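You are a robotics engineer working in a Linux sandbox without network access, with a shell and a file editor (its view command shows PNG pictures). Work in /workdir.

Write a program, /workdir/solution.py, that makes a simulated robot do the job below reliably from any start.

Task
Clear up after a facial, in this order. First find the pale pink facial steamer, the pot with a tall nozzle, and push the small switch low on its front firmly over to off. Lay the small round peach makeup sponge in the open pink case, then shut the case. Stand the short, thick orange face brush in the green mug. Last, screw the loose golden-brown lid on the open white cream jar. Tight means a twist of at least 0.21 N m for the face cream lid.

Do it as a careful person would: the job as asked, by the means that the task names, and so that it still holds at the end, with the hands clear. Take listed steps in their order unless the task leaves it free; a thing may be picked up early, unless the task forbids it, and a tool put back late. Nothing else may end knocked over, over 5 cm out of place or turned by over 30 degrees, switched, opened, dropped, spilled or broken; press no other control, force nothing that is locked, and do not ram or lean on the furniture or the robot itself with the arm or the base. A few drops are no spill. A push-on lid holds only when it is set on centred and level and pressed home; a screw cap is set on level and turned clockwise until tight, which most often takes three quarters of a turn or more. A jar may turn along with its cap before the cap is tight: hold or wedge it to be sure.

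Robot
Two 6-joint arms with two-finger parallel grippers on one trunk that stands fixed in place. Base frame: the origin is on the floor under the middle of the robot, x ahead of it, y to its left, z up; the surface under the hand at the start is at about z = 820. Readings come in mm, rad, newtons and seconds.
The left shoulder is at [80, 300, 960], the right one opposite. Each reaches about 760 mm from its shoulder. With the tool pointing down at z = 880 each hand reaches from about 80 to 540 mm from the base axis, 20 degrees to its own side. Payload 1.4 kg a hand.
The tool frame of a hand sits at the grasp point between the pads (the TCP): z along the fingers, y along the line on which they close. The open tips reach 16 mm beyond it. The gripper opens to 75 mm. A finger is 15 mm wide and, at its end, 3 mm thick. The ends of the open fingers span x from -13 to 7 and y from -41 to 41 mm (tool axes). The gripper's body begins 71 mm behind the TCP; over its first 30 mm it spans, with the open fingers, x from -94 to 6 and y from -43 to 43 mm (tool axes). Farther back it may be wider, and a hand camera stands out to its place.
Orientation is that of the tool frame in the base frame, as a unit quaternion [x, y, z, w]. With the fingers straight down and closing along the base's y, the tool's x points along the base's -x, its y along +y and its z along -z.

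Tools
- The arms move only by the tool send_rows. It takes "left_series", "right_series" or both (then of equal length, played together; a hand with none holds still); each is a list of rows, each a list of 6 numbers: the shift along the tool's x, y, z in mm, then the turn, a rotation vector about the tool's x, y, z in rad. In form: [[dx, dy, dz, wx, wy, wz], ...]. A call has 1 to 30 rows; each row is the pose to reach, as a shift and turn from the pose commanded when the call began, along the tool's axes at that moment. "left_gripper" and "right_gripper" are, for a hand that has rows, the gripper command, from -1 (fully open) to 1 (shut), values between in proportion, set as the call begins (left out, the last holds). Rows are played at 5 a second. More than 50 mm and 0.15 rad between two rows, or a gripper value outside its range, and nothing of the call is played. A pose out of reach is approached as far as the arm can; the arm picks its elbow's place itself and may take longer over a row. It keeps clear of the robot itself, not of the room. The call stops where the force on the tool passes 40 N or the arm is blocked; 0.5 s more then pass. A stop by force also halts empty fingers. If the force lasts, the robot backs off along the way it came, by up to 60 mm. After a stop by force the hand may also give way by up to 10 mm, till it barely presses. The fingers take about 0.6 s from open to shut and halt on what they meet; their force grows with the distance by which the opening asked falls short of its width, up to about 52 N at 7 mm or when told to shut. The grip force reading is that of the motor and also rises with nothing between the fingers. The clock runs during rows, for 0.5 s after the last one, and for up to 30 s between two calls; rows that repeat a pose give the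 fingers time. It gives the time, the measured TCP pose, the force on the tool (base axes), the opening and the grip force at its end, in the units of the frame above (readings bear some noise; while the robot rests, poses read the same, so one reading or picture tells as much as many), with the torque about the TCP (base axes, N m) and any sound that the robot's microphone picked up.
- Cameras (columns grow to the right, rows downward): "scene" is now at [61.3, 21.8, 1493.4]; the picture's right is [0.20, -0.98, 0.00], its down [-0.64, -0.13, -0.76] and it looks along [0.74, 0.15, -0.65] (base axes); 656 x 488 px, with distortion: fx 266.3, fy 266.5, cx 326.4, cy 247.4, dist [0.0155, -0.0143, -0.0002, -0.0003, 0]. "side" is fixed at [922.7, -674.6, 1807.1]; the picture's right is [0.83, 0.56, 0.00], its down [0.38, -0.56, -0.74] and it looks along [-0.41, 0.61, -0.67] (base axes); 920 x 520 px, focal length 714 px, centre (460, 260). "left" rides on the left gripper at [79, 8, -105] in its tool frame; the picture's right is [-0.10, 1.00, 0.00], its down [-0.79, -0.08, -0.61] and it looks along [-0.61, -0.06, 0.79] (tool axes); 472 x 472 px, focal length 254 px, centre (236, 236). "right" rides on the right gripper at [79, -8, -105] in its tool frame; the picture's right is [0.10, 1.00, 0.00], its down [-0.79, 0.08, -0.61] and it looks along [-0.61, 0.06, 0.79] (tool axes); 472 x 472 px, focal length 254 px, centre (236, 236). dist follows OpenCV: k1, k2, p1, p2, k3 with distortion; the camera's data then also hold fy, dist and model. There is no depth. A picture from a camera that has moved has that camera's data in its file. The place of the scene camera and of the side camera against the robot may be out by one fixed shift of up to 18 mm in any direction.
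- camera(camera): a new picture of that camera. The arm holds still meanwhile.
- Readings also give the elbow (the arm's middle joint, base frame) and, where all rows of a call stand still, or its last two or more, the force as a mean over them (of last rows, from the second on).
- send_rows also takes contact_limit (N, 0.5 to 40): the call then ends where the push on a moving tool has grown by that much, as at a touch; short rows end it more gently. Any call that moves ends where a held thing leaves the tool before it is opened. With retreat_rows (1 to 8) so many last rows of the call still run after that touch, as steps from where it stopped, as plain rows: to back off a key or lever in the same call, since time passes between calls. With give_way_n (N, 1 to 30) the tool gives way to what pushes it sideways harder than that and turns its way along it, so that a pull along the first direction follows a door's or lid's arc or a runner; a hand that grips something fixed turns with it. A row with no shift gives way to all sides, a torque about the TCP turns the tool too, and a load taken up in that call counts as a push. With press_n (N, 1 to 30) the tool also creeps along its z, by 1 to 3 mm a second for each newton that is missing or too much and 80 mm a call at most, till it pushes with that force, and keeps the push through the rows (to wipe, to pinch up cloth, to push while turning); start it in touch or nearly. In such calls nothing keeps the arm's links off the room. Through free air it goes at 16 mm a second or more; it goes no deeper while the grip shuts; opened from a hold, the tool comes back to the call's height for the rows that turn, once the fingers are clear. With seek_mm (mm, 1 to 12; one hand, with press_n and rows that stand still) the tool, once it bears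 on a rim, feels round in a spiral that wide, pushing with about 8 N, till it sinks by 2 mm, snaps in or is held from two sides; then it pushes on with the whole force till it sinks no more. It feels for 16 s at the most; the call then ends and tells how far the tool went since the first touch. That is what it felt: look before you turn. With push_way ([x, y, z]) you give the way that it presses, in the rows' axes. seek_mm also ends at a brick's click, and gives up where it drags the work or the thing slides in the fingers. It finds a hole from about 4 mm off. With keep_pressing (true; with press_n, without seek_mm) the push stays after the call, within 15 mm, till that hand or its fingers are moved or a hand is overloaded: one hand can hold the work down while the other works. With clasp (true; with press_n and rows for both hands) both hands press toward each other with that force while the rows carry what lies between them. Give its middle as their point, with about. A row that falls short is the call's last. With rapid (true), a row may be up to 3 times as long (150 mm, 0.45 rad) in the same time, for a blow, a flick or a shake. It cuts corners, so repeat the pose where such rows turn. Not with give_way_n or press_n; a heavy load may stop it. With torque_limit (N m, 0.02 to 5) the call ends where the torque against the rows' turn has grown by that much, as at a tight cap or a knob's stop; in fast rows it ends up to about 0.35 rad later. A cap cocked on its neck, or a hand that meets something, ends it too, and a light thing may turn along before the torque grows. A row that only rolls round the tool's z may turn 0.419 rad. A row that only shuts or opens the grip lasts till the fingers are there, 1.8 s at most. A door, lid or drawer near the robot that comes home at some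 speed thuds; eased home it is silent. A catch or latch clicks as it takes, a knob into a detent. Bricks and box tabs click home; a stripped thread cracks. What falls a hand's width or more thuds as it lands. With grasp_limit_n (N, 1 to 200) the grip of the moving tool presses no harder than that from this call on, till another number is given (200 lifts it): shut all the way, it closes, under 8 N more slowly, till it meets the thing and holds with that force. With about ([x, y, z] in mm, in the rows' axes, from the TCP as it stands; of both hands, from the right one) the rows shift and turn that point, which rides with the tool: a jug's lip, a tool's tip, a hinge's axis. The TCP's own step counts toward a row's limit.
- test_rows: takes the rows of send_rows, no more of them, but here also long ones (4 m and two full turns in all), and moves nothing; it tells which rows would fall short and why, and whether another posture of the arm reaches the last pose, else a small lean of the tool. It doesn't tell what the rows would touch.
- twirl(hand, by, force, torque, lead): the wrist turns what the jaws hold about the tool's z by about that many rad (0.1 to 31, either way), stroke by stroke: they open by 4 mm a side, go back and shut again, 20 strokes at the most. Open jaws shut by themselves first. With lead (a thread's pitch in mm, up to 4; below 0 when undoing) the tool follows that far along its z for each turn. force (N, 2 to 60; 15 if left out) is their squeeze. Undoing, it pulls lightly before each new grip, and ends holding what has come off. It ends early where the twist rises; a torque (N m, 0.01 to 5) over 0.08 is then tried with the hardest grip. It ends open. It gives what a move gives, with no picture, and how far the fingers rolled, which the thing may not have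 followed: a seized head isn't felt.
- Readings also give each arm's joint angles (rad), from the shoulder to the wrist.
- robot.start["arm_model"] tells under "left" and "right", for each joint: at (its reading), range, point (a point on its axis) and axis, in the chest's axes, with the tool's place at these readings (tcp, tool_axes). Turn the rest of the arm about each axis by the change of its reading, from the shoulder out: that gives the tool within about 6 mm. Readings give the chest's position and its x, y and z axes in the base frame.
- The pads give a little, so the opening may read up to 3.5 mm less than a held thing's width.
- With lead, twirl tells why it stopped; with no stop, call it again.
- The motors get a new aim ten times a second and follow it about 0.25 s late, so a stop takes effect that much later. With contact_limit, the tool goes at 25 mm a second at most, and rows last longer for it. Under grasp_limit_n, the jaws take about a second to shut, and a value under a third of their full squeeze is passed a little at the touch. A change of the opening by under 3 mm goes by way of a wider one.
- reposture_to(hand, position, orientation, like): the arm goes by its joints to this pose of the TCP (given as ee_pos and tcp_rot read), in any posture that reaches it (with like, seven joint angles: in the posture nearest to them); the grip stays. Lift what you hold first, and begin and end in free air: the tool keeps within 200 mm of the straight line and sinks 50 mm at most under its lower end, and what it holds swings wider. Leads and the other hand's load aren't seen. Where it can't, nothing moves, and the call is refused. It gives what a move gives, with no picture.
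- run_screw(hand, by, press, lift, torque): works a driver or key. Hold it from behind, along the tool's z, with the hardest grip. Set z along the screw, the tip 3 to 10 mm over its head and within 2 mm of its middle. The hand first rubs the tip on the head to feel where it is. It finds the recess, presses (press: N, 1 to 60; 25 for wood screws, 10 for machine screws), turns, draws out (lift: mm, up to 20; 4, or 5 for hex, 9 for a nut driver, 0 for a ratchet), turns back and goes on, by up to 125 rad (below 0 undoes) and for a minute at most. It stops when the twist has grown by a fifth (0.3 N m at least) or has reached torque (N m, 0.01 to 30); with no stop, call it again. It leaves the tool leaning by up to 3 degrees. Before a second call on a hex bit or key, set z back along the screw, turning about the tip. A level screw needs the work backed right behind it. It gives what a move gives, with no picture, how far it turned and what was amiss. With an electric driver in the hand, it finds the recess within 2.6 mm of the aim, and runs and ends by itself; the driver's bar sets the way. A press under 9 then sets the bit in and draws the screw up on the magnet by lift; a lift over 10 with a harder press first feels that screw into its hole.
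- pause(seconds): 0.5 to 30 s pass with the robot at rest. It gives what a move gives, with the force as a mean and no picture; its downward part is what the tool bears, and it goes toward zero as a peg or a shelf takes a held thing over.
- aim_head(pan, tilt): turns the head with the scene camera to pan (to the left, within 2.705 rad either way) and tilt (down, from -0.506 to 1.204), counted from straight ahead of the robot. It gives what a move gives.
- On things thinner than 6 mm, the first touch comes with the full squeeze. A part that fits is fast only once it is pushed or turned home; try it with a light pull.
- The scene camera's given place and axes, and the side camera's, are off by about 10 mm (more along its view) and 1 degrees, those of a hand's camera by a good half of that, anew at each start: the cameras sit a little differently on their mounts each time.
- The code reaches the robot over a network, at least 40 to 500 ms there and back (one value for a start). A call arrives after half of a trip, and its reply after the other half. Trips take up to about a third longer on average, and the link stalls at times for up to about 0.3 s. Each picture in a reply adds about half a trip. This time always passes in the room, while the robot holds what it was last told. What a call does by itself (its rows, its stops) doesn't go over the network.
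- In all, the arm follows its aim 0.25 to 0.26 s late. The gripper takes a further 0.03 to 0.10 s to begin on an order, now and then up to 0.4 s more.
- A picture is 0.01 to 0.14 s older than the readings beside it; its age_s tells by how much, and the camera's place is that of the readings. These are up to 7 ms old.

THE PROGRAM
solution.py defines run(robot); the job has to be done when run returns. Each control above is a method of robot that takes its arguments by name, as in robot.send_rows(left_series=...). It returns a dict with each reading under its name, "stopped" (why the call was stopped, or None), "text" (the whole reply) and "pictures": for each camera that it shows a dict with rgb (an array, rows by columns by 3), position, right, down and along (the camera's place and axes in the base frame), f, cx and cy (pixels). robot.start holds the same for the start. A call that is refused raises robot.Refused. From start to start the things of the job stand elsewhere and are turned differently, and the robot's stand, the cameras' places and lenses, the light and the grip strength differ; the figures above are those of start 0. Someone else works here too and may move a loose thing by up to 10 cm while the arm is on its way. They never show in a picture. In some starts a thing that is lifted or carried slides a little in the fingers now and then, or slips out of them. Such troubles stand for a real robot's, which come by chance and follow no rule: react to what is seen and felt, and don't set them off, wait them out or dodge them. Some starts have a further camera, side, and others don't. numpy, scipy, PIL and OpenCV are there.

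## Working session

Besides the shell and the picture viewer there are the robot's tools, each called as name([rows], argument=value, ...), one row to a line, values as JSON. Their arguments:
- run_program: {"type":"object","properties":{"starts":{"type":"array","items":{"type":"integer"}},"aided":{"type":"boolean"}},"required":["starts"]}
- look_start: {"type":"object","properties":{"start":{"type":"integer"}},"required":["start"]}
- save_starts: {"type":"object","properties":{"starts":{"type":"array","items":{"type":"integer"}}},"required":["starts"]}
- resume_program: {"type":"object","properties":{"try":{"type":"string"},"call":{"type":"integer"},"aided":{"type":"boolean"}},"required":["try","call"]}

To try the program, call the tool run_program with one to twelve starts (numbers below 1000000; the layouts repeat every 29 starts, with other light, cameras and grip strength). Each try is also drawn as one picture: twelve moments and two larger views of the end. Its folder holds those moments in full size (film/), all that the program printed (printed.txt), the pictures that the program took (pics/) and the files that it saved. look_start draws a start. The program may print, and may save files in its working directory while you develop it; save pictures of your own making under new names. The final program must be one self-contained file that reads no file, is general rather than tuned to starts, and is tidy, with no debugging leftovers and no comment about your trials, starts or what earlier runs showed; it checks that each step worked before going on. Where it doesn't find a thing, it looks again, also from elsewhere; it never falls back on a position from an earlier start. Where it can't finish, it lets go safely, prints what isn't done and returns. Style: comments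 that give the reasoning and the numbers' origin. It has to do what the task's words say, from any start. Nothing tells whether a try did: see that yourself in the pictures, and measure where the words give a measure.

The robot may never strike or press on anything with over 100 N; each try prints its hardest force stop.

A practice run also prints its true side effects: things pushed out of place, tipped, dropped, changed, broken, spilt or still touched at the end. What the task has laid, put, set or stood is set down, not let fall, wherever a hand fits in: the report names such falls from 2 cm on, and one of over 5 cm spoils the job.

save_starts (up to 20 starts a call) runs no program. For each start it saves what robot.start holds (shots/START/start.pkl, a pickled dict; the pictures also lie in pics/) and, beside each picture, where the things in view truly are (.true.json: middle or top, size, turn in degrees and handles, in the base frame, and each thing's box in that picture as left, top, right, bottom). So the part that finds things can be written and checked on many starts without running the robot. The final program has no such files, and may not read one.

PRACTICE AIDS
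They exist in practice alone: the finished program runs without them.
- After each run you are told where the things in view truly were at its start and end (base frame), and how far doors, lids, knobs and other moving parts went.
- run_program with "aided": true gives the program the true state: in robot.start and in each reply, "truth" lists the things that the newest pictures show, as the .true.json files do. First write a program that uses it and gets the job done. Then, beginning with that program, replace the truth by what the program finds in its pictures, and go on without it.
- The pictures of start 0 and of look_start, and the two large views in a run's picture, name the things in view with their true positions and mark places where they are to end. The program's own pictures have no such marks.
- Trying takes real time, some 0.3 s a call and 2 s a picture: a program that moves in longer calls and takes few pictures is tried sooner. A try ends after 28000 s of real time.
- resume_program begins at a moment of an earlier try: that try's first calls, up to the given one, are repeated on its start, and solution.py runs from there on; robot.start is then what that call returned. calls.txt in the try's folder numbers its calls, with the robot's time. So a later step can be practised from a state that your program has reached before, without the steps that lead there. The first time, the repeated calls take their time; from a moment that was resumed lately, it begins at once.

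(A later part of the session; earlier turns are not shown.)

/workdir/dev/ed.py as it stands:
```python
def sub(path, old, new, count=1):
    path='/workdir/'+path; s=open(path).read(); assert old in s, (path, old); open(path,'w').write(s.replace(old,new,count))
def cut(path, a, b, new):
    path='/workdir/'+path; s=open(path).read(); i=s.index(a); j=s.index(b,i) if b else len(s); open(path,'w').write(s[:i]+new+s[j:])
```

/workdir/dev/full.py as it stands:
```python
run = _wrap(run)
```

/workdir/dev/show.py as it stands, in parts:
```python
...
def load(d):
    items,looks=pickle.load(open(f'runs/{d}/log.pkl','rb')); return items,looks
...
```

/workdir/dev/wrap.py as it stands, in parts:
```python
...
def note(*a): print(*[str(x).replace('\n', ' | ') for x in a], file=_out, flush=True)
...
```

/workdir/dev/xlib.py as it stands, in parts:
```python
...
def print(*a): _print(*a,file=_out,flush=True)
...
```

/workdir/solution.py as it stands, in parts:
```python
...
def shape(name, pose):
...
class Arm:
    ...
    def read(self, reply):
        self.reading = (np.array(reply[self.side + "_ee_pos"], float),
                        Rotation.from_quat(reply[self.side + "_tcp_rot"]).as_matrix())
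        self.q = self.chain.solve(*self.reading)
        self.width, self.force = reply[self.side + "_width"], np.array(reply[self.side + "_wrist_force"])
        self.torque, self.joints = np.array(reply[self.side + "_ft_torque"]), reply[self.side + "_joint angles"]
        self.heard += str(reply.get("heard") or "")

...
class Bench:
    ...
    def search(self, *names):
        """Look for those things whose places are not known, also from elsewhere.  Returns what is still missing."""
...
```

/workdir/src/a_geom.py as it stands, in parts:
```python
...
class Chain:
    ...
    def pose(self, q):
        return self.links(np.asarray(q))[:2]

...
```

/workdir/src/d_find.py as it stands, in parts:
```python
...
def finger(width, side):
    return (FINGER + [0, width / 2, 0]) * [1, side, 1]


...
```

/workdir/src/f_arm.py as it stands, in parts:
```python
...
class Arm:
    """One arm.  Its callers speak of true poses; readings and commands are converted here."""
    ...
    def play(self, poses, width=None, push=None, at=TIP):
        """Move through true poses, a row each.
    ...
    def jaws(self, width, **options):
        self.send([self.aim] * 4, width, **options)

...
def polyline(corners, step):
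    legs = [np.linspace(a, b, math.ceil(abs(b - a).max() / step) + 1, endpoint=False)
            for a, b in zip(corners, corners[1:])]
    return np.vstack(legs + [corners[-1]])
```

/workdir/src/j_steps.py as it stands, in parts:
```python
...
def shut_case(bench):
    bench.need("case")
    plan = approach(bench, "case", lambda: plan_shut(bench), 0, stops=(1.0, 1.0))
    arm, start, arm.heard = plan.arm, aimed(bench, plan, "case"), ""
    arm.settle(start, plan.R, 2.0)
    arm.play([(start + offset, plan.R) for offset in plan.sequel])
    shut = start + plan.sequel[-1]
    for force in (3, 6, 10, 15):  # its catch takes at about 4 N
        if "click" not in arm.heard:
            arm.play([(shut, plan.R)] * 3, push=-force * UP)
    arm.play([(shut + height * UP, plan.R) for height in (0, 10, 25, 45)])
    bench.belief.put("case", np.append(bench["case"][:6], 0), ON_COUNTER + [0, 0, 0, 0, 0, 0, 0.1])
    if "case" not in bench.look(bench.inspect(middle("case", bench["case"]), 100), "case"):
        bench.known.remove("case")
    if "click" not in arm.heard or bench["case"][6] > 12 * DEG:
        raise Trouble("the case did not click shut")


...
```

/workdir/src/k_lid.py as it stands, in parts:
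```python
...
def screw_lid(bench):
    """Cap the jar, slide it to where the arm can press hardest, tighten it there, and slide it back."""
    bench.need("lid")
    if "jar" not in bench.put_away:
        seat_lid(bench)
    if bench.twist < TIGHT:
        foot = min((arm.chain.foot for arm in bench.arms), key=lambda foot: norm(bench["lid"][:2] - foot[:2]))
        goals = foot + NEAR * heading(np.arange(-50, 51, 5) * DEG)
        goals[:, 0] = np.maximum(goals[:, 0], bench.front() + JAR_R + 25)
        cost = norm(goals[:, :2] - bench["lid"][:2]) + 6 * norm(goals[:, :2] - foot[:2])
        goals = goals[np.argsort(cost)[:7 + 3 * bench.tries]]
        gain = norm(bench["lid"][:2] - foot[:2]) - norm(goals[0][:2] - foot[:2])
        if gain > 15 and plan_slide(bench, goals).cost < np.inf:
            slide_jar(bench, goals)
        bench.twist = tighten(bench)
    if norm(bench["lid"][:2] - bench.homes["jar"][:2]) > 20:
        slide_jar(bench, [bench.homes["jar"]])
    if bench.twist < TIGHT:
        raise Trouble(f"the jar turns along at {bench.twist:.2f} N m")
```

```bash
cd /workdir && grep -A12 "===== shut_case" runs/026_start200/out.txt | cut -c1-160; python3 - <<'P'
import pickle,re,numpy as np
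items,_=pickle.load(open('runs/026_start200/log.pkl','rb'))
a=int(re.search(r'shut_case #(\d+)',open('runs/026_start200/out.txt').read())[1]); n=a+14
print(n,items[n][0],{k:np.shape(v) for k,v in items[n][1].items()})
rows=items[n][1]['right_series']; print(np.round(rows,1)[:,:3].tolist())
open('solution.py','w').write(f'''
import numpy as np
from scipy.spatial.transform import Rotation as Rot
rows=np.array({rows})
def run(robot):
    last=np.zeros(6)
    for r in rows:
        A=Rot.from_rotvec(last[3:]); step=[*A.inv().apply(r[:3]-last[:3]),*(A.inv()*Rot.from_rotvec(r[3:])).as_rotvec()]; last=r
        o=robot.send_rows(right_series=[step])
        T={{t['name']:t for t in o['truth'] if 'top' not in t}}
        tip=np.array(o['right_ee_pos'])+Rot.from_quat(o['right_tcp_rot']).apply([0,0,16])
        print(np.round(tip).astype(int).tolist(),T['travel soap case']['centre'],T['travel soap case'].get('tilt'),T['travel soap case lid']['now'],o.get('heard') or '')
''')
P
```

```text
===== shut_case #63
#63 travel right [ 341.   -71.1 1017. ] q [ 35.  80.  71. -12.   1. -27.] lean 20
#63 travel left [ 360.   299.9 1030. ] q [ 0. 84. 73. -0. -0. -0.] lean 12
    DROPPED ['jar']
#68 look right ('case',) sponge:0.95/0.93 brush:0.93/1.00/2.3 case:0.87/0.98/2.7 jar:0.74/0.74/1.9 jar:0.74/0.74/1.9 lid:0.96/1.00/2.5 switch:0.87/0.97/3.5
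#68 travel right [411.6 -95.4 956.4] q [ 18.  63.  67. -17.  29.  -9.] lean 31
#70 look right ('case',) brush:0.89/1.00/0.8 case:0.94/0.96/1.0 jar:0.73/0.73/0.7 jar:0.73/0.73/0.7 lid:0.96/1.00/0.8 switch:-
#71 settle 1x [411.  -96.1 956.3] err [ 1.3 -0.2  0.2] [ 0.2 -0.1  0.2] F [-5.2 -0.6 -2. ]
#72 look right ('case',) brush:0.91/1.00/0.3 case:0.96/0.91/0.1 jar:0.76/0.76/0.2 lid:0.96/1.00/0.2 switch:-
#76 settle 4x [411.1 -96.  921.3] err [ 0.2 -0.  -0.7] [ 0.1 -0.1 -0.1] F [ 1.9  1.4 -1. ]
#77 send_rows STOPPED None {'heard': 'click'}
#78 travel right [380.9 -39.  948.1] q [39. 57. 55. -8. -0. -0.] lean 10
#80 look right ('case',) case:0.98/0.93/27.2 jar:0.78/0.78/2.1 lid:0.89/0.71/2.2 switch:0.84/0.70/2.7
77 send_rows {'right_series': (16, 6)}
[[-0.8, 13.5, 3.6], [-0.5, 20.9, 5.8], [0.1, 28.1, 9.1], [4.2, 33.0, 14.9], [7.6, 34.9, 26.4], [8.8, 39.9, 32.1], [10.2, 44.0, 38.2], [11.8, 47.3, 45.3], [13.6, 49.6, 52.7], [15.5, 50.6, 60.3], [17.2, 50.7, 67.3], [19.0, 49.7, 74.2], [20.7, 47.8, 80.9], [22.0, 45.8, 85.6], [22.0, 45.8, 85.6], [22.0, 45.8, 85.6]]
```

resume_program(try="026_start200", call=76, aided=true)

```text
start 200: the program ran to its end; ended at 145 s after 16 calls; force stops 0; side effects: none; picture: runs/034_start200/film.png
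truly, at the start (base frame, mm): steamer switch middle [676.0, 165.0, 836.0], turned to 9.0 degrees (shut -9.0, open 9.0); makeup sponge middle [560.0, 30.0, 834.0]; travel soap case top [402.0, -30.0, 823.0], turned -164.0 degrees; travel soap case lid middle [413.0, -69.0, 892.0], turned to 100.0 degrees (shut 0.0, open 140.0); silicone face brush middle [460.0, 318.0, 879.0], turned -44.0 degrees; face cream jar middle [371.0, 230.0, 843.0], turned 37.0 degrees; electric toothbrush middle [369.0, -380.0, 840.0], turned -90.0 degrees; mouthwash bottle middle [400.0, -450.0, 904.0], turned -90.0 degrees; electric toothbrush middle [379.0, -495.0, 840.0], turned -90.0 degrees; tooth mug middle [388.0, 510.0, 869.0], turned 159.0 degrees; face cream lid middle [420.0, 90.0, 826.0], turned -90.0 degrees; nail polish cap middle [600.0, -200.0, 858.0], turned -90.0 degrees; nail polish bottle middle [600.0, -200.0, 837.0], turned -90.0 degrees; folded glasses middle [600.0, 420.0, 841.0], turned -85.0 degrees; wax pot middle [640.0, -372.0, 864.0], turned -110.0 degrees; left bench drawer middle [510.0, 396.0, 669.0], slid to 0.0 (shut 0.0, open 400.0)
truly, at the end (base frame, mm): steamer switch middle [678.0, 165.0, 836.0], turned to -9.0 degrees (shut -9.0, open 9.0); makeup sponge middle [401.0, -29.0, 838.0]; travel soap case top [402.0, -27.0, 823.0], turned -164.0 degrees; travel soap case lid middle [401.0, -27.0, 859.0], turned to 0.0 degrees (shut 0.0, open 140.0); silicone face brush middle [460.0, 318.0, 879.0], turned -44.0 degrees; mint mug top [403.0, 504.0, 824.0], turned 159.0 degrees; face cream jar middle [371.0, 230.0, 843.0], turned 37.0 degrees; travel soap case middle [402.0, -27.0, 838.0], turned -164.0 degrees; face cream lid middle [420.0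, 90.0, 826.0], turned -90.0 degrees; middle bench drawer middle [510.0, -151.0, 669.0], slid to 0.0 (shut 0.0, open 400.0); gel nail tip middle [690.0, -107.0, 849.0], turned -90.0 degrees; gel nail tip middle [690.0, -126.0, 849.0], turned -90.0 degrees; gel nail tip middle [690.0, -145.0, 849.0], turned -90.0 degrees; nail tip stand middle [690.0, -145.0, 833.0], turned -90.0 degrees; gel nail tip middle [690.0, -164.0, 849.0], turned -90.0 degrees; tooth mug middle [388.0, 510.0, 869.0], turned 159.0 degrees
truly, parts that move: steamer switch turns from -9 (shut) to 9 (open) degrees: 9 at the start, -9 to 9 on the way, -9 at the end; travel soap case lid turns from 0 (shut) to 140 (open) degrees: 100 at the start, 0 to 100 on the way, 0 at the end; left bench drawer slides from 0 (shut) to 400 (open) mm: 0 at the start, 0 to 0 on the way, 0 at the end; middle bench drawer slides from 0 (shut) to 400 (open) mm: 0 at the start, 0 to 0 on the way, 0 at the end; UV start key slides from 0 (shut) to 3 (open) mm: -0 at the start, -0 to -0 on the way, -0 at the end; steamer nozzle turns from 0 (shut) to 45 (open) degrees: -0 at the start, -0 to -0 on the way, -0 at the end; UV steriliser lid turns from 0 (shut) to 100 (open) degrees: -0 at the start, -0 to -0 on the way, -0 at the end
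[415, -74, 911] [402.0, -30.0, 838.0] 0 100.0 
[415, -67, 915] [402.0, -28.0, 838.0] 0 97.9 
[413, -58, 915] [402.0, -28.0, 838.0] 0 88.9 
[411, -50, 915] [402.0, -28.0, 838.0] 0 80.8 
[410, -44, 913] [402.0, -28.0, 838.0] 0 73.4 
[407, -37, 912] [402.0, -27.0, 838.0] 0 66.3 
[406, -31, 910] [402.0, -27.0, 838.0] 0 60.2 
[403, -24, 905] [402.0, -27.0, 838.0] 0 49.9 
[401, -18, 899] [402.0, -27.0, 838.0] 0 41.4 
[399, -13, 893] [402.0, -27.0, 838.0] 0 32.7 
[399, -10, 887] [402.0, -27.0, 838.0] 0 25.1 
[397, -6, 880] [402.0, -27.0, 838.0] 0 15.8 
[397, -4, 874] [402.0, -27.0, 838.0] 0 7.9 
[397, -4, 869] [402.0, -27.0, 838.0] 0 0.1 click
[397, -4, 869] [402.0, -27.0, 838.0] 0 0.0 
[397, -4, 869] [402.0, -27.0, 838.0] 0 0.0
```

```bash
cd /workdir && python3 - <<'P'
import pickle,re,numpy as np
D={}
for s,off in((200,14),(202,6)):
    items,_=pickle.load(open(f'runs/026_start{s}/log.pkl','rb'))
    n=int(re.search(r'shut_case #(\d+)',open(f'runs/026_start{s}/out.txt').read())[1])+off
    print(s,n-1); D[round(items[n-1][2]['right_ee_pos'][0])]=items[n][1]['right_series']
open('solution.py','w').write(f'''
import numpy as np
from scipy.spatial.transform import Rotation as Rot
D={D}
def run(robot):
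    rows=np.array(D[min(D,key=lambda k:abs(k-robot.start['right_ee_pos'][0]))])
    rows=np.vstack([np.zeros(6),rows[:-2]]); t=np.arange(1,len(rows)-.99,1/3); t=np.append([.25,.5,.75],t)
    rows=np.column_stack([np.interp(t,np.arange(len(rows)),c) for c in rows.T])
    last=np.zeros(6)
    for part in (rows[:24],rows[24:]):
        A=Rot.from_rotvec(last[3:]); steps=[[*A.inv().apply(r[:3]-last[:3]),*(A.inv()*Rot.from_rotvec(r[3:])).as_rotvec()] for r in part]; last=part[-1]
        o=robot.send_rows(right_series=steps)
        T={{t['name']:t for t in o['truth'] if 'top' not in t}}
        print(T['travel soap case']['centre'],T['travel soap case lid']['now'],o.get('heard') or '')
''')
P
```

```text
200 76
202 86
```

resume_program(try="026_start200", call=76, aided=true)

```text
start 200: the program ran to its end; ended at 143 s after 2 calls; force stops 0; side effects: none; picture: runs/035_start200/film.png
truly, at the start (base frame, mm): steamer switch middle [676.0, 165.0, 836.0], turned to 9.0 degrees (shut -9.0, open 9.0); makeup sponge middle [560.0, 30.0, 834.0]; travel soap case top [402.0, -30.0, 823.0], turned -164.0 degrees; travel soap case lid middle [413.0, -69.0, 892.0], turned to 100.0 degrees (shut 0.0, open 140.0); silicone face brush middle [460.0, 318.0, 879.0], turned -44.0 degrees; face cream jar middle [371.0, 230.0, 843.0], turned 37.0 degrees; electric toothbrush middle [369.0, -380.0, 840.0], turned -90.0 degrees; mouthwash bottle middle [400.0, -450.0, 904.0], turned -90.0 degrees; electric toothbrush middle [379.0, -495.0, 840.0], turned -90.0 degrees; tooth mug middle [388.0, 510.0, 869.0], turned 159.0 degrees; face cream lid middle [420.0, 90.0, 826.0], turned -90.0 degrees; nail polish cap middle [600.0, -200.0, 858.0],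 turned -90.0 degrees; nail polish bottle middle [600.0, -200.0, 837.0], turned -90.0 degrees; folded glasses middle [600.0, 420.0, 841.0], turned -85.0 degrees; wax pot middle [640.0, -372.0, 864.0], turned -110.0 degrees; left bench drawer middle [510.0, 396.0, 669.0], slid to 0.0 (shut 0.0, open 400.0)
truly, at the end (base frame, mm): steamer switch middle [678.0, 165.0, 836.0], turned to -9.0 degrees (shut -9.0, open 9.0); makeup sponge middle [401.0, -30.0, 838.0]; travel soap case top [402.0, -28.0, 823.0], turned -164.0 degrees; travel soap case lid middle [402.0, -27.0, 859.0], turned to 0.0 degrees (shut 0.0, open 140.0); silicone face brush middle [460.0, 318.0, 879.0], turned -44.0 degrees; mint mug top [403.0, 504.0, 824.0], turned 159.0 degrees; face cream jar middle [371.0, 230.0, 843.0], turned 37.0 degrees; travel soap case middle [402.0, -28.0, 838.0], turned -164.0 degrees; face cream lid middle [420.0, 90.0, 826.0], turned -90.0 degrees; middle bench drawer middle [510.0, -151.0, 669.0], slid to 0.0 (shut 0.0, open 400.0); gel nail tip middle [690.0, -126.0, 849.0], turned -90.0 degrees; gel nail tip middle [690.0, -145.0, 849.0], turned -90.0 degrees; nail tip stand middle [690.0, -145.0, 833.0], turned -90.0 degrees; gel nail tip middle [690.0, -164.0, 849.0], turned -90.0 degrees; tooth mug middle [388.0, 510.0, 869.0], turned 159.0 degrees; electric toothbrush middle [369.0, -380.0, 840.0], turned -90.0 degrees
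truly, parts that move: steamer switch turns from -9 (shut) to 9 (open) degrees: 9 at the start, -9 to 9 on the way, -9 at the end; travel soap case lid turns from 0 (shut) to 140 (open) degrees: 100 at the start, 0 to 100 on the way, 0 at the end; left bench drawer slides from 0 (shut) to 400 (open) mm: 0 at the start, 0 to 0 on the way, 0 at the end; middle bench drawer slides from 0 (shut) to 400 (open) mm: 0 at the start, 0 to 0 on the way, 0 at the end
[402.0, -28.0, 838.0] 52.6 
[402.0, -28.0, 838.0] 0.0 click
```

resume_program(try="026_start202", call=86, aided=true)

```text
start 202: the program ran to its end; ended at 176 s after 2 calls; force stops 0; side effects: none; picture: runs/036_start202/film.png
truly, at the start (base frame, mm): steamer switch middle [776.0, 165.0, 836.0], turned to 9.0 degrees (shut -9.0, open 9.0); makeup sponge middle [660.0, 30.0, 834.0]; travel soap case top [610.0, -125.0, 823.0], turned 28.0 degrees; travel soap case lid middle [591.0, -89.0, 892.0], turned to 100.0 degrees (shut 0.0, open 140.0); silicone face brush middle [447.0, 343.0, 879.0], turned 53.0 degrees; mint mug top [548.0, 503.0, 824.0], turned 99.0 degrees; face cream jar middle [525.0, 229.0, 843.0], turned 145.0 degrees; electric toothbrush middle [469.0, -380.0, 840.0], turned -90.0 degrees; mouthwash bottle middle [500.0, -450.0, 904.0], turned -90.0 degrees; electric toothbrush middle [479.0, -495.0, 840.0], turned -90.0 degrees; travel soap case middle [610.0, -125.0, 838.0], turned 28.0 degrees; hand soap bottle middle [570.0, -550.0, 886.0], turned -90.0 degrees; face cream lid middle [520.0, 90.0, 826.0], turned -90.0 degrees; tooth mug middle [546.0, 518.0, 869.0], turned 99.0 degrees; nail polish cap middle [700.0, -200.0, 858.0], turned -90.0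 degrees; nail polish bottle middle [700.0, -200.0, 837.0], turned -90.0 degrees
truly, at the end (base frame, mm): steamer switch middle [776.0, 165.0, 836.0], turned to -9.0 degrees (shut -9.0, open 9.0); makeup sponge middle [615.0, -125.0, 838.0]; travel soap case top [611.0, -127.0, 823.0], turned 29.0 degrees; travel soap case lid middle [611.0, -128.0, 859.0], turned to 0.0 degrees (shut 0.0, open 140.0); silicone face brush middle [447.0, 343.0, 879.0], turned 53.0 degrees; mint mug top [548.0, 503.0, 824.0], turned 99.0 degrees; face cream jar middle [525.0, 229.0, 843.0], turned 145.0 degrees; travel soap case middle [611.0, -127.0, 838.0], turned 29.0 degrees; nail polish cap middle [700.0, -200.0, 858.0], turned -90.0 degrees; nail polish bottle middle [700.0, -200.0, 837.0], turned -90.0 degrees; gel nail tip middle [790.0, -145.0, 849.0], turned -90.0 degrees; gel nail tip middle [790.0, -126.0, 849.0], turned -90.0 degrees; gel nail tip middle [790.0, -164.0, 849.0], turned -90.0 degrees; gel nail tip middle [790.0, -107.0, 849.0], turned -90.0 degrees; nail tip stand middle [790.0, -145.0, 833.0], turned -90.0 degrees; gel nail tip middle [790.0, -183.0, 849.0], turned -90.0 degrees
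truly, parts that move: steamer switch turns from -9 (shut) to 9 (open) degrees: 9 at the start, -9 to 9 on the way, -9 at the end; travel soap case lid turns from 0 (shut) to 140 (open) degrees: 100 at the start, 0 to 100 on the way, 0 at the end; middle bench drawer slides from 0 (shut) to 400 (open) mm: 0 at the start, 0 to 0 on the way, 0 at the end; left bench drawer slides from 0 (shut) to 400 (open) mm: 0 at the start, 0 to 0 on the way, 0 at the end; UV start key slides from 0 (shut) to 3 (open) mm: -0 at the start, -0 to -0 on the way, -0 at the end; steamer nozzle turns from 0 (shut) to 45 (open) degrees: -0 at the start, -0 to -0 on the way, -0 at the end
[611.0, -127.0, 838.0] 47.2 
[611.0, -127.0, 838.0] 0.0 click
```

```bash
cd /workdir && python3 - <<'P'
import sys; sys.path.insert(0,'dev')
from ed import *
sub('src/j_steps.py','''    arm.play([(start + offset, plan.R) for offset in plan.sequel])
''','''    # The hinge is damped: at over some 12 mm a second the light case slides off ahead of the finger.
    arm.play([(start + offset, plan.R) for offset in polyline([np.zeros(3)] + plan.sequel, 3.5)])
''')
sub('src/k_lid.py','''bench.homes["jar"][:2]) > 20:''','''bench.homes["jar"][:2]) > 15:''')
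P
cat > dev/fault.py <<'P'

# ==== dev only: let each carried thing go once
_todo = {'sponge', 'brush', 'lid'}
_follow = Arm.follow
def _follow2(self, corners, pace=1.0, **options):
    if self.held and self.held.name in _todo:
        _todo.discard(self.held.name)
        q = polyline(corners, 0.02); k = max(2, int(len(q) * np.random.default_rng(int(self.q[0] * 1e6) % 1000).uniform(0.1, 0.7)))
        _follow(self, list(q[:k]), pace)
        note('    FAULT', self.held.name, self.pose()[0]); w = self.width
        self.jaws(min(75, max(w + 14, 58 * (self.held.name == 'sponge'))))
        self.jaws(0); self.jaws(0)
        note('    FAULT did not take'); corners = list(q[k - 1:])
    return _follow(self, corners, pace, **options)
Arm.follow = _follow2
P
./build.sh dev/full.py dev/fault.py
```

```text
(no output)
```

run_program(starts=[212,213,214,215,216], aided=true)

```text
start 212: the program ran to its end; ended at 657 s after 375 calls; force stops 0; side effects: none; picture: runs/037_start212/film.png
truly, at the start (base frame, mm): steamer switch middle [726.0, 165.0, 836.0], turned to 9.0 degrees (shut -9.0, open 9.0); makeup sponge middle [610.0, 30.0, 834.0]; travel soap case top [373.0, -110.0, 823.0], turned -97.0 degrees; travel soap case lid middle [413.0, -115.0, 892.0], turned to 100.0 degrees (shut 0.0, open 140.0); silicone face brush middle [542.0, 327.0, 879.0], turned -180.0 degrees; mint mug top [453.0, 549.0, 824.0], turned -144.0 degrees; face cream jar middle [465.0, 213.0, 843.0], turned 151.0 degrees; electric toothbrush middle [419.0, -380.0, 840.0], turned -90.0 degrees; mouthwash bottle middle [450.0, -450.0, 904.0], turned -90.0 degrees; mouthwash cap middle [450.0, -450.0, 982.0], turned -90.0 degrees; travel soap case middle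 [373.0, -110.0, 838.0], turned -97.0 degrees; electric toothbrush middle [429.0, -495.0, 840.0], turned -90.0 degrees; face cream lid middle [470.0, 90.0, 826.0], turned -90.0 degrees; tooth mug middle [440.0, 540.0, 869.0], turned -144.0 degrees; folded glasses middle [650.0, 420.0, 841.0], turned -85.0 degrees; nail polish cap middle [650.0, -200.0, 858.0], turned -90.0 degrees
truly, at the end (base frame, mm): steamer switch middle [726.0, 165.0, 836.0], turned to -9.0 degrees (shut -9.0, open 9.0); makeup sponge middle [372.0, -110.0, 838.0]; travel soap case top [371.0, -109.0, 823.0], turned -98.0 degrees; travel soap case lid middle [370.0, -109.0, 859.0], turned to -0.0 degrees (shut 0.0, open 140.0); silicone face brush middle [453.0, 550.0, 883.0], turned -165.0 degrees; mint mug top [453.0, 549.0, 824.0], turned -144.0 degrees; face cream jar middle [481.0, 212.0, 843.0], turned 63.0 degrees; face cream lid middle [485.0, 211.0, 873.0], turned 130.0 degrees; folded glasses middle [650.0, 420.0, 841.0], turned -85.0 degrees; comb middle [765.0, 310.0, 822.0], turned -82.0 degrees; facial steamer middle [814.0, 160.0, 927.0], turned -90.0 degrees; left bench drawer middle [560.0, 396.0, 669.0], slid to 0.0 (shut 0.0, open 400.0); tooth mug middle [440.0, 540.0, 869.0], turned -144.0 degrees; jade bangle middle [755.0, 440.0, 825.0], turned -90.0 degrees; steamer nozzle middle [856.0, 160.0, 1056.0], turned to -0.0 degrees (shut 0.0, open 45.0); travel soap case middle [371.0, -109.0, 838.0], turned -98.0 degrees
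truly, parts that move: steamer switch turns from -9 (shut) to 9 (open) degrees: 9 at the start, -9 to 9 on the way, -9 at the end; travel soap case lid turns from 0 (shut) to 140 (open) degrees: 100 at the start, -0 to 100 on the way, -0 at the end; hand soap pump slides from 0 (shut) to 12 (open) mm: -0 at the start, -0 to -0 on the way, -0 at the end; left bench drawer slides from 0 (shut) to 400 (open) mm: 0 at the start, 0 to 0 on the way, 0 at the end; UV start key slides from 0 (shut) to 3 (open) mm: -0 at the start, -0 to -0 on the way, -0 at the end; middle bench drawer slides from 0 (shut) to 400 (open) mm: 0 at the start, 0 to 0 on the way, 0 at the end; steamer nozzle turns from 0 (shut) to 45 (open) degrees: -0 at the start, -0 to -0 on the way, -0 at the end; UV steriliser lid turns from 0 (shut) to 100 (open) degrees: -0 at the start, -0 to -0 on the way, -0 at the end
! 56 the sponge is not where it was expected
! 136 the brush is not where it was expected
! 186 the lid is not where it was expected
! 225 the lid does not sit down on the jar
! 263 the lid does not sit down on the jar
! 301 the lid does not sit down on the jar
! 338 the lid does not sit down on the jar
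! 374 the lid does not sit down on the jar
Not done: screw the lid tight on the jar.  Stopped because the lid does not sit down on the jar.

start 213: the program ran to its end; ended at 494 s after 226 calls; force stops 0; side effects: soap case2 was pushed out of place; picture: runs/037_start213/film.png
truly, at the start (base frame, mm): steamer switch middle [726.0, 115.0, 836.0], turned to 9.0 degrees (shut -9.0, open 9.0); makeup sponge middle [610.0, -20.0, 834.0]; travel soap case top [464.0, -162.0, 823.0], turned 140.0 degrees; travel soap case lid middle [438.0, -193.0, 892.0], turned to 100.0 degrees (shut 0.0, open 140.0); silicone face brush middle [606.0, 203.0, 879.0], turned -67.0 degrees; mint mug top [527.0, 525.0, 824.0], turned -98.0 degrees; face cream jar middle [480.0, 249.0, 843.0], turned -70.0 degrees; electric toothbrush middle [419.0, -430.0, 840.0], turned -90.0 degrees; travel soap case middle [464.0, -162.0, 838.0], turned 140.0 degrees; mouthwash bottle middle [450.0, -500.0, 904.0], turned -90.0 degrees; mouthwash cap middle [450.0, -500.0, 982.0], turned -90.0 degrees; folded glasses middle [650.0, 370.0, 841.0], turned -85.0 degrees; tooth mug middle [525.0, 510.0, 869.0], turned -98.0 degrees; nail polish cap middle [650.0, -250.0, 858.0], turned -90.0 degrees; electric toothbrush middle [429.0, -545.0, 840.0], turned -90.0 degrees; nail polish bottle middle [650.0, -250.0, 837.0], turned -90.0 degrees
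truly, at the end (base frame, mm): steamer switch middle [726.0, 115.0, 836.0], turned to -9.0 degrees (shut -9.0, open 9.0); makeup sponge middle [420.0, -166.0, 835.0]; travel soap case top [449.0, -219.0, 823.0], turned -158.0 degrees; travel soap case lid middle [448.0, -218.0, 859.0], turned to -0.0 degrees (shut 0.0, open 140.0); silicone face brush middle [488.0, 358.0, 834.0], turned -85.0 degrees; mint mug top [527.0, 525.0, 824.0], turned -98.0 degrees; face cream jar middle [480.0, 249.0, 843.0], turned -70.0 degrees; mouthwash cap middle [450.0, -500.0, 982.0], turned -90.0 degrees; mouthwash bottle middle [450.0, -500.0, 904.0], turned -90.0 degrees; toothbrush middle [450.0, -701.0, 827.0], turned -90.0 degrees; electric toothbrush middle [429.0, -545.0, 840.0], turned -90.0 degrees
truly, parts that move: steamer switch turns from -9 (shut) to 9 (open) degrees: 9 at the start, -9 to 9 on the way, -9 at the end; travel soap case lid turns from 0 (shut) to 140 (open) degrees: 100 at the start, -0 to 102.1 on the way, -0 at the end; middle bench drawer slides from 0 (shut) to 400 (open) mm: 0 at the start, 0 to 0 on the way, 0 at the end; left bench drawer slides from 0 (shut) to 400 (open) mm: 0 at the start, 0 to 0 on the way, 0 at the end; ultrasonic start key slides from 0 (shut) to 3 (open) mm: -0 at the start, -0 to -0 on the way, -0 at the end; UV start key slides from 0 (shut) to 3 (open) mm: -0 at the start, -0 to -0 on the way, -0 at the end; steamer nozzle turns from 0 (shut) to 45 (open) degrees: -0 at the start, -0 to -0 on the way, -0 at the end; hand soap pump slides from 0 (shut) to 12 (open) mm: -0 at the start, -0 to -0 on the way, -0 at the end
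! 58 the sponge is not where it was expected
! 84 the sponge is not where it was expected
! 110 the sponge is not where it was expected
! 138 the case is not where it was expected
! 184 the sponge does not keep still
! 219 the brush is not where it was expected
! 226 there is no way to get a hand at the brush
! 226 there is no way to get a hand at the brush
! 226 there is no way to get a hand at the brush
! 226 there is no way to get a hand at the brush
! 226 there is no way to get a hand at the brush
Not done: stand the brush in the mug; screw the lid tight on the jar.  Stopped because there is no way to get a hand at the brush.

start 214: the program ran to its end; ended at 269 s after 131 calls; force stops 0; side effects: none; picture: runs/037_start214/film.png
truly, at the start (base frame, mm): steamer switch middle [676.0, 165.0, 836.0], turned to 9.0 degrees (shut -9.0, open 9.0); makeup sponge middle [560.0, 30.0, 834.0]; travel soap case top [371.0, -161.0, 823.0], turned 51.0 degrees; travel soap case lid middle [339.0, -136.0, 892.0], turned to 100.0 degrees (shut 0.0, open 140.0); silicone face brush middle [468.0, 337.0, 879.0], turned -132.0 degrees; mint mug top [453.0, 460.0, 824.0], turned 131.0 degrees; face cream jar middle [533.0, 227.0, 843.0], turned 148.0 degrees; electric toothbrush middle [369.0, -380.0, 840.0], turned -90.0 degrees; mouthwash bottle middle [400.0, -450.0, 904.0], turned -90.0 degrees; travel soap case middle [371.0, -161.0, 838.0], turned 51.0 degrees; mouthwash cap middle [400.0, -450.0, 982.0], turned -90.0 degrees; electric toothbrush middle [379.0, -495.0, 840.0], turned -90.0 degrees; tooth mug middle [443.0, 472.0, 869.0], turned 131.0 degrees; nail polish cap middle [600.0, -200.0, 858.0], turned -90.0 degrees; nail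 polish bottle middle [600.0, -200.0, 837.0], turned -90.0 degrees; face cream lid middle [420.0, 90.0, 826.0], turned -90.0 degrees
truly, at the end (base frame, mm): steamer switch middle [677.0, 165.0, 836.0], turned to -9.0 degrees (shut -9.0, open 9.0); makeup sponge middle [373.0, -161.0, 838.0]; travel soap case top [373.0, -162.0, 823.0], turned 52.0 degrees; travel soap case lid middle [373.0, -162.0, 859.0], turned to -0.0 degrees (shut 0.0, open 140.0); silicone face brush middle [415.0, 329.0, 834.0], turned -160.0 degrees; mint mug top [453.0, 460.0, 824.0], turned 131.0 degrees; face cream jar middle [533.0, 227.0, 843.0], turned 148.0 degrees; mouthwash cap middle [400.0, -450.0, 982.0], turned -90.0 degrees; mouthwash bottle middle [400.0, -450.0, 904.0], turned -90.0 degrees; hand soap pump middle [459.0, -550.0, 975.0], slid to -0.0 (shut 0.0, open 12.0); toothbrush middle [400.0, -651.0, 827.0], turned -90.0 degrees; electric toothbrush middle [379.0, -495.0, 840.0], turned -90.0 degrees; hand soap bottle middle [470.0, -550.0, 886.0], turned -90.0 degrees; electric toothbrush middle [369.0, -380.0, 840.0], turned -90.0 degrees; tooth mug middle [443.0, 472.0, 869.0], turned 131.0 degrees
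truly, parts that move: steamer switch turns from -9 (shut) to 9 (open) degrees: 9 at the start, -9 to 9 on the way, -9 at the end; travel soap case lid turns from 0 (shut) to 140 (open) degrees: 100 at the start, -0 to 100 on the way, -0 at the end; hand soap pump slides from 0 (shut) to 12 (open) mm: -0 at the start, -0 to -0 on the way, -0 at the end; left bench drawer slides from 0 (shut) to 400 (open) mm: 0 at the start, 0 to 0 on the way, 0 at the end; UV start key slides from 0 (shut) to 3 (open) mm: -0 at the start, -0 to -0 on the way, -0 at the end; steamer nozzle turns from 0 (shut) to 45 (open) degrees: -0 at the start, -0 to -0 on the way, -0 at the end; middle bench drawer slides from 0 (shut) to 400 (open) mm: 0 at the start, 0 to 0 on the way, 0 at the end; toothbrush key slides from 0 (shut) to 3 (open) mm: 0.3 at the start, 0.3 to 0.3 on the way, 0.3 at the end
! 57 the sponge is not where it was expected
! 124 the brush is not where it was expected
! 131 there is no way to get a hand at the brush
! 131 there is no way to get a hand at the brush
! 131 there is no way to get a hand at the brush
! 131 there is no way to get a hand at the brush
! 131 there is no way to get a hand at the brush
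Not done: stand the brush in the mug; screw the lid tight on the jar.  Stopped because there is no way to get a hand at the brush.

start 215: the program ran to its end; ended at 429 s after 220 calls; force stops 0; side effects: none; picture: runs/037_start215/film.png
truly, at the start (base frame, mm): steamer switch middle [726.0, 165.0, 836.0], turned to 9.0 degrees (shut -9.0, open 9.0); makeup sponge middle [610.0, 30.0, 834.0]; travel soap case top [531.0, -162.0, 823.0], turned -169.0 degrees; travel soap case lid middle [539.0, -202.0, 892.0], turned to 100.0 degrees (shut 0.0, open 140.0); silicone face brush middle [423.0, 325.0, 879.0], turned -156.0 degrees; mint mug top [471.0, 447.0, 824.0], turned -18.0 degrees; face cream jar middle [357.0, 193.0, 843.0], turned 44.0 degrees; electric toothbrush middle [419.0, -380.0, 840.0], turned -90.0 degrees; mouthwash bottle middle [450.0, -450.0, 904.0], turned -90.0 degrees; tooth mug middle [486.0, 442.0, 869.0], turned -18.0 degrees; mouthwash cap middle [450.0, -450.0, 982.0], turned -90.0 degrees; travel soap case middle [531.0, -162.0, 838.0], turned -169.0 degrees; electric toothbrush middle [429.0, -495.0, 840.0], turned -90.0 degrees; face cream lid middle [470.0, 90.0, 826.0], turned -90.0 degrees; nail polish cap middle [650.0, -200.0, 858.0], turned -90.0 degrees; folded glasses middle [650.0, 420.0, 841.0], turned -85.0 degrees
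truly, at the end (base frame, mm): steamer switch middle [727.0, 165.0, 836.0], turned to -9.0 degrees (shut -9.0, open 9.0); makeup sponge middle [530.0, -161.0, 838.0]; travel soap case top [531.0, -159.0, 823.0], turned -170.0 degrees; travel soap case lid middle [531.0, -158.0, 859.0], turned to -0.0 degrees (shut 0.0, open 140.0); silicone face brush middle [464.0, 434.0, 883.0], turned 173.0 degrees; face cream jar middle [359.0, 182.0, 843.0], turned 38.0 degrees; face cream lid middle [359.0, 182.0, 864.0], turned 94.0 degrees; tooth mug middle [486.0, 442.0, 869.0], turned -18.0 degrees; folded glasses middle [650.0, 420.0, 841.0], turned -85.0 degrees; left bench drawer middle [560.0, 396.0, 669.0], slid to 0.0 (shut 0.0, open 400.0); mouthwash cap middle [450.0, -450.0, 982.0], turned -90.0 degrees; travel soap case middle [531.0, -159.0, 838.0], turned -170.0 degrees; mouthwash bottle middle [450.0, -450.0, 904.0], turned -90.0 degrees; hand soap pump middle [509.0, -550.0, 975.0], slid to -0.0 (shut 0.0, open 12.0); toothbrush middle [450.0, -651.0, 827.0], turned -90.0 degrees; comb middle [765.0, 310.0, 822.0], turned -82.0 degrees
truly, parts that move: steamer switch turns from -9 (shut) to 9 (open) degrees: 9 at the start, -9 to 9 on the way, -9 at the end; travel soap case lid turns from 0 (shut) to 140 (open) degrees: 100 at the start, -0 to 100 on the way, -0 at the end; hand soap pump slides from 0 (shut) to 12 (open) mm: -0 at the start, -0 to -0 on the way, -0 at the end; left bench drawer slides from 0 (shut) to 400 (open) mm: 0 at the start, 0 to 0 on the way, 0 at the end; middle bench drawer slides from 0 (shut) to 400 (open) mm: 0 at the start, 0 to 0 on the way, 0 at the end; UV start key slides from 0 (shut) to 3 (open) mm: -0 at the start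, -0 to -0 on the way, -0 at the end; steamer nozzle turns from 0 (shut) to 45 (open) degrees: -0 at the start, -0 to -0 on the way, -0 at the end; toothbrush key slides from 0 (shut) to 3 (open) mm: 0.3 at the start, 0.3 to 0.3 on the way, 0.3 at the end
! 55 the sponge is not where it was expected
! 116 the brush is not where it was expected
! 136 the lid is not where it was expected
All done.

start 216: the program ran to its end; ended at 252 s after 129 calls; force stops 0; side effects: none; picture: runs/037_start216/film.png
truly, at the start (base frame, mm): steamer switch middle [726.0, 165.0, 836.0], turned to 9.0 degrees (shut -9.0, open 9.0); makeup sponge middle [610.0, 30.0, 834.0]; travel soap case top [399.0, -7.0, 823.0], turned 13.0 degrees; travel soap case lid middle [390.0, 33.0, 892.0], turned to 100.0 degrees (shut 0.0, open 140.0); silicone face brush middle [604.0, 242.0, 879.0], turned 77.0 degrees; mint mug top [469.0, 490.0, 824.0], turned 31.0 degrees; face cream jar middle [457.0, 295.0, 843.0], turned -49.0 degrees; electric toothbrush middle [419.0, -380.0, 840.0], turned -90.0 degrees; mouthwash bottle middle [450.0, -450.0, 904.0], turned -90.0 degrees; tooth mug middle [482.0, 498.0, 869.0], turned 31.0 degrees; electric toothbrush middle [429.0, -495.0, 840.0], turned -90.0 degrees; face cream lid middle [470.0, 90.0, 826.0], turned -90.0 degrees; nail polish cap middle [650.0, -200.0, 858.0], turned -90.0 degrees; nail polish bottle middle [650.0, -200.0, 837.0], turned -90.0 degrees; folded glasses middle [650.0, 420.0, 841.0], turned -85.0 degrees; left bench drawer middle [560.0, 396.0, 669.0], slid to 0.0 (shut 0.0, open 400.0)
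truly, at the end (base frame, mm): steamer switch middle [726.0, 165.0, 836.0], turned to -9.0 degrees (shut -9.0, open 9.0); makeup sponge middle [398.0, -9.0, 838.0]; travel soap case top [400.0, -10.0, 823.0], turned 14.0 degrees; travel soap case lid middle [400.0, -10.0, 859.0], turned to -0.0 degrees (shut 0.0, open 140.0); silicone face brush middle [479.0, 385.0, 834.0], turned -46.0 degrees; mint mug top [469.0, 490.0, 824.0], turned 31.0 degrees; face cream jar middle [457.0, 295.0, 843.0], turned -48.0 degrees; mouthwash cap middle [450.0, -450.0, 982.0], turned -90.0 degrees; mouthwash bottle middle [450.0, -450.0, 904.0], turned -90.0 degrees; hand soap pump middle [509.0, -550.0, 975.0], slid to -0.0 (shut 0.0, open 12.0); toothbrush middle [450.0, -651.0, 827.0], turned -90.0 degrees; electric toothbrush middle [429.0, -495.0, 840.0], turned -90.0 degrees; tooth mug middle [482.0, 498.0, 869.0], turned 31.0 degrees
truly, parts that move: steamer switch turns from -9 (shut) to 9 (open) degrees: 9 at the start, -9 to 9 on the way, -9 at the end; travel soap case lid turns from 0 (shut) to 140 (open) degrees: 100 at the start, -0 to 100 on the way, -0 at the end; left bench drawer slides from 0 (shut) to 400 (open) mm: 0 at the start, 0 to 0 on the way, 0 at the end; middle bench drawer slides from 0 (shut) to 400 (open) mm: 0 at the start, 0 to 0 on the way, 0 at the end; hand soap pump slides from 0 (shut) to 12 (open) mm: -0 at the start, -0 to -0 on the way, -0 at the end; UV start key slides from 0 (shut) to 3 (open) mm: -0 at the start, -0 to -0 on the way, -0 at the end; steamer nozzle turns from 0 (shut) to 45 (open) degrees: -0 at the start, -0 to -0 on the way, -0 at the end; toothbrush key slides from 0 (shut) to 3 (open) mm: 0.3 at the start, 0.3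 to 0.3 on the way, 0.3 at the end
! 58 the sponge is not where it was expected
! 122 the brush is not where it was expected
! 129 there is no way to get a hand at the brush
! 129 there is no way to get a hand at the brush
! 129 there is no way to get a hand at the brush
! 129 there is no way to get a hand at the brush
! 129 there is no way to get a hand at the brush
Not done: stand the brush in the mug; screw the lid tight on the jar.  Stopped because there is no way to get a hand at the brush.
```

```bash
cd /workdir; grep -h FAULT runs/037*/out.txt | paste -sd' '; sed -n '/stow_sponge/,/stand_brush/p' runs/037_start213/out.txt | grep -v settle | cut -c1-150 | head -75
```

```text
    FAULT sponge [430.9 -53.2 978.1]     FAULT brush [ 479.8  441.2 1017.3]     FAULT lid [478.3 210.3 959.9]     FAULT sponge [ 497.1 -121.2  941.1]     FAULT brush [ 580.   381.8 1003.4]     FAULT sponge [534.   16.  899.8]     FAULT brush [ 378.3  392.5 1087.5]     FAULT sponge [574.8 -35.4 887.7]     FAULT brush [ 458.5  419.2 1061.5]     FAULT lid [458.8  97.6 871.7]     FAULT sponge [577.9   4.  880. ]     FAULT brush [ 554.9  377.2 1029. ]
===== stow_sponge #36
#36 travel right [525.9 -54.8 967.1] q [ 28.  48.  39. -21.   0.   0.] lean 30
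#36 travel left [ 360.1  300.2 1030. ] q [ 0. 84. 73. -0. -0. -0.] lean 12
#42 look right ('sponge',) switch:0.96/0.59/2.4 brush:0.93/1.00/0.8 lid:0.98/1.00/0.9 sponge:0.97/1.00/1.0 switch:0.87/0.73/2.4
#42 travel right [572.3 -25.5 893.7] q [ 29.  43.  51. -48.  -6.  -7.] lean 40
#44 look right ('sponge',) sponge:0.98/1.00/0.2
#47 look right ('sponge',) sponge:0.98/1.00/1.8
#55 travel right [ 428.5 -168.9  987.2] q [ 14.  67.  62.  -4.   1. -54.] lean 10
    FAULT sponge [ 497.1 -121.2  941.1]
!!!!! #58 Lost('the sponge is not where it was expected') ['stow_sponge', 'lay_sponge', 'approach', 'survey', 'inspect', '_travel2', 'travel', '_follo
#59 travel right [ 435.1 -166.5  977.8] q [ 14.  66.  62.  -6.   1. -55.] lean 10
#61 look right ('case',) case:0.99/1.00/2.5 lid:0.98/1.00/1.8
    sponge_inside -> False
#62 travel right [ 360.1 -299.8 1030. ] q [-0. 84. 73. -0.  0.  0.] lean 12
#65 look scene  sponge:- brush:0.83/1.00/0.4 case:0.96/0.95/0.3 jar:0.74/0.74/0.3 jar:0.74/0.74/0.3 lid:0.94/1.00/0.3 mug:0.95/0.87/0.2 switch:0.81/0.
#67 look scene  brush:0.86/1.00/0.4 case:0.96/0.98/0.5 jar:0.83/0.83/0.4 lid:0.94/1.00/0.4 mug:0.96/0.90/0.3 switch:0.82/0.87/0.7 sponge:-
#67 travel left [ 453.2  214.6 1007.9] q [ -9.  71.  62. -11.  -1.  27.] lean 20
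#70 look left () brush:0.93/1.00/0.4 jar:0.81/0.81/0.7 lid:0.98/0.96/0.5 switch:0.84/0.84/1.2 sponge:-
#70 travel left [ 414.2  401.2 1007.9] q [ 16.  78.  70. -13.  -0.  -0.] lean 20
#72 look left () brush:0.95/1.00/0.4 jar:0.94/0.94/0.2 mug:0.97/0.79/1.0 switch:0.85/0.93/0.4 sponge:-
#72 travel left [561.4 216.5 993.2] q [-15.  63.  62. -29.   3. -85.] lean 30
#74 look left () brush:0.94/1.00/0.3 jar:0.86/0.86/0.1 switch:0.93/0.75/0.3 sponge:-
#74 travel left [417.4  56.4 993.2] q [-34.  73.  70. -27.  -0.  -0.] lean 30
#76 look left () case:0.97/0.68/0.3 lid:0.98/1.00/0.1 switch:0.88/0.89/0.1 sponge:-
#76 travel left [ 334.4  219.3 1007.9] q [-16.  96.  90. -14.  -0.  -0.] lean 20
#78 look left () brush:0.93/1.00/1.0 case:0.97/0.72/0.4 jar:0.77/0.77/0.9 lid:0.96/1.00/0.6 switch:0.82/0.86/1.0 sponge:-
#78 travel left [521.6 382.5 993.2] q [ 10.  64.  58. -24.  -0.  -0.] lean 30
#80 look left () brush:0.97/1.00/0.3 mug:0.99/0.75/0.1 switch:0.93/0.81/0.3 sponge:-
#80 travel left [509.3  35.3 973.2] q [-31.  61.  62. -41.  -0.  -0.] lean 40
#82 look left () switch:0.92/0.86/0.3 sponge:-
#82 travel left [ 397.3 -101.5  973.2] q [-50.  60.  61. -41.  -0.  -0.] lean 40
#84 look left () case:0.98/0.94/0.4 sponge:-
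!!!!! #84 Lost('the sponge is not where it was expected') ['stow_sponge', 'need']
#85 travel left [ 415.7 -108.1  962.6] q [-52.  45.  35. -20.   1. -28.] lean 30
#87 look left ('case',) case:0.97/0.82/0.1
    sponge_inside -> False
#88 travel left [ 360.1  300.2 1030. ] q [ 0. 84. 73. -0. -0. -0.] lean 12
#91 look scene  sponge:- brush:0.84/1.00/0.1 case:0.96/0.96/0.1 jar:0.79/0.79/0.1 lid:0.93/1.00/0.1 mug:0.95/0.87/0.2 switch:0.83/0.88/0.1 sponge:-
#93 look scene  brush:0.85/1.00/0.2 case:0.96/0.97/0.3 jar:0.79/0.79/0.2 lid:0.94/1.00/0.2 mug:0.96/0.84/0.0 switch:0.83/0.87/0.3 sponge:-
#93 travel left [ 453.2  214.6 1007.9] q [ -9.  71.  62. -11.  -1.  27.] lean 20
#96 look left () brush:0.93/1.00/0.1 jar:0.82/0.82/0.1 lid:0.99/0.96/0.0 switch:0.86/0.72/0.1 sponge:-
#96 travel left [ 414.2  401.2 1007.9] q [ 16.  78.  70. -13.  -0.  -0.] lean 20
#98 look left () brush:0.94/1.00/0.4 jar:0.91/0.91/0.4 mug:0.96/0.75/0.5 switch:0.86/0.96/0.4 sponge:-
#98 travel left [561.4 216.5 993.2] q [-15.  63.  62. -29.   3. -85.] lean 30
#100 look left () brush:0.94/1.00/0.1 jar:0.89/0.89/0.1 switch:0.93/0.81/0.2 sponge:-
#100 travel left [417.4  56.4 993.2] q [-34.  73.  70. -27.  -0.  -0.] lean 30
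#102 look left () case:0.97/0.68/0.1 lid:0.97/1.00/0.1 switch:0.88/0.89/0.0 sponge:-
#102 travel left [ 334.4  219.3 1007.9] q [-16.  96.  90. -14.  -0.  -0.] lean 20
#104 look left () brush:0.92/1.00/0.3 case:0.97/0.73/0.1 jar:0.82/0.82/0.3 lid:0.96/1.00/0.2 switch:0.81/0.88/0.3 sponge:-
#104 travel left [521.6 382.5 993.2] q [ 10.  64.  58. -24.  -0.  -0.] lean 30
#106 look left () brush:0.97/1.00/0.2 mug:0.99/0.74/0.2 switch:0.92/0.85/0.1 sponge:-
#106 travel left [509.3  35.3 973.2] q [-31.  61.  62. -41.  -0.  -0.] lean 40
#108 look left () case:- switch:0.92/0.86/0.1 sponge:-
#108 travel left [ 397.3 -101.5  973.2] q [-50.  60.  61. -41.  -0.  -0.] lean 40
#110 look left () case:0.98/0.96/0.2 sponge:-
!!!!! #110 Lost('the sponge is not where it was expected') ['stow_sponge', 'need']
#111 travel left [ 415.5 -108.1  962.8] q [-52.  45.  35. -20.   1. -28.] lean 30
#113 look left ('case',) case:0.97/0.83/0.1
    sponge_inside -> False
#114 travel left [ 360.1  300.2 1030. ] q [ 0. 84. 73. -0. -0. -0.] lean 12
#117 look scene  sponge:- brush:0.83/1.00/0.1 case:0.96/0.97/0.0 jar:0.82/0.82/0.1 lid:0.93/1.00/0.1 mug:0.95/0.85/0.2 switch:0.82/0.89/0.1 sponge:0.8
#117 travel right [ 481.  -104.4  900.8] q [ 25.  46.  47.  -7. -14. -64.] lean 15
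#120 look right ('sponge',) case:0.99/0.86/0.9 sponge:0.93/0.43/4.6 sponge:-
#126 look right ('sponge',) case:0.99/0.79/0.2 sponge:0.93/0.41/3.1 sponge:-
#131 travel right [ 457.8 -158.   892. ] q [ 20.  56.  66. -20.   6.  29.] lean 12
#134 look right ('case',) sponge:- case:- case:- lid:0.95/1.00/0.1
    held [-0.5  0.   6.1] [-14.7  -0.5] w 22.7
#135 travel right [ 438.  -164.2  978.2] q [ 14.  65.  60.  -6.   1. -55.] lean 10
#138 look right ('case',) sponge:- case:- case:- lid:0.98/1.00/0.1
    held [-0.5  0.   6.1] [-14.7  -0.5] w 22.7
!!!!! #138 Lost('the case is not where it was expected') ['stow_sponge', 'lay_sponge', 'approach']
#138 travel right [ 421.  -152.7  890.3] q [ 22.  66.  81. -30.  -1.  -2.] lean 15
#144 look right ('sponge',) lid:0.96/1.00/0.2 sponge:- sponge:-
#145 travel right [ 360.1 -299.8 1030. ] q [-0. 84. 73. -0.  0.  0.] lean 12
#148 look scene  brush:0.84/1.00/0.1 jar:0.82/0.82/0.1 lid:0.94/1.00/0.1 mug:0.95/0.85/0.1 switch:0.82/0.88/0.1 sponge:0.92/0.70 case:0.96/0.84
```

```bash
cd /workdir && python3 - <<'P'
import pickle,cv2,numpy as np
ims=[]
for run,ns in(('037_start213',None),):
    items,looks=pickle.load(open(f'runs/{run}/log.pkl','rb'))
    for L in looks:
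        if 58<L['n']<190 and L['camera']!='scene':
            im=cv2.resize(items[L['n']][2]['pictures'][L['camera']]['rgb'][...,::-1].copy(),(236,236)); cv2.putText(im,str(L['n']),(5,18),0,.6,(0,0,255),2); ims.append(im)
print(len(ims)); ims=ims[:24]
while len(ims)%6: ims.append(ims[0]*0)
cv2.imwrite('v/a.png',np.vstack([np.hstack(ims[i:i+6]) for i in range(0,len(ims),6)]))
P
```

```text
41
```

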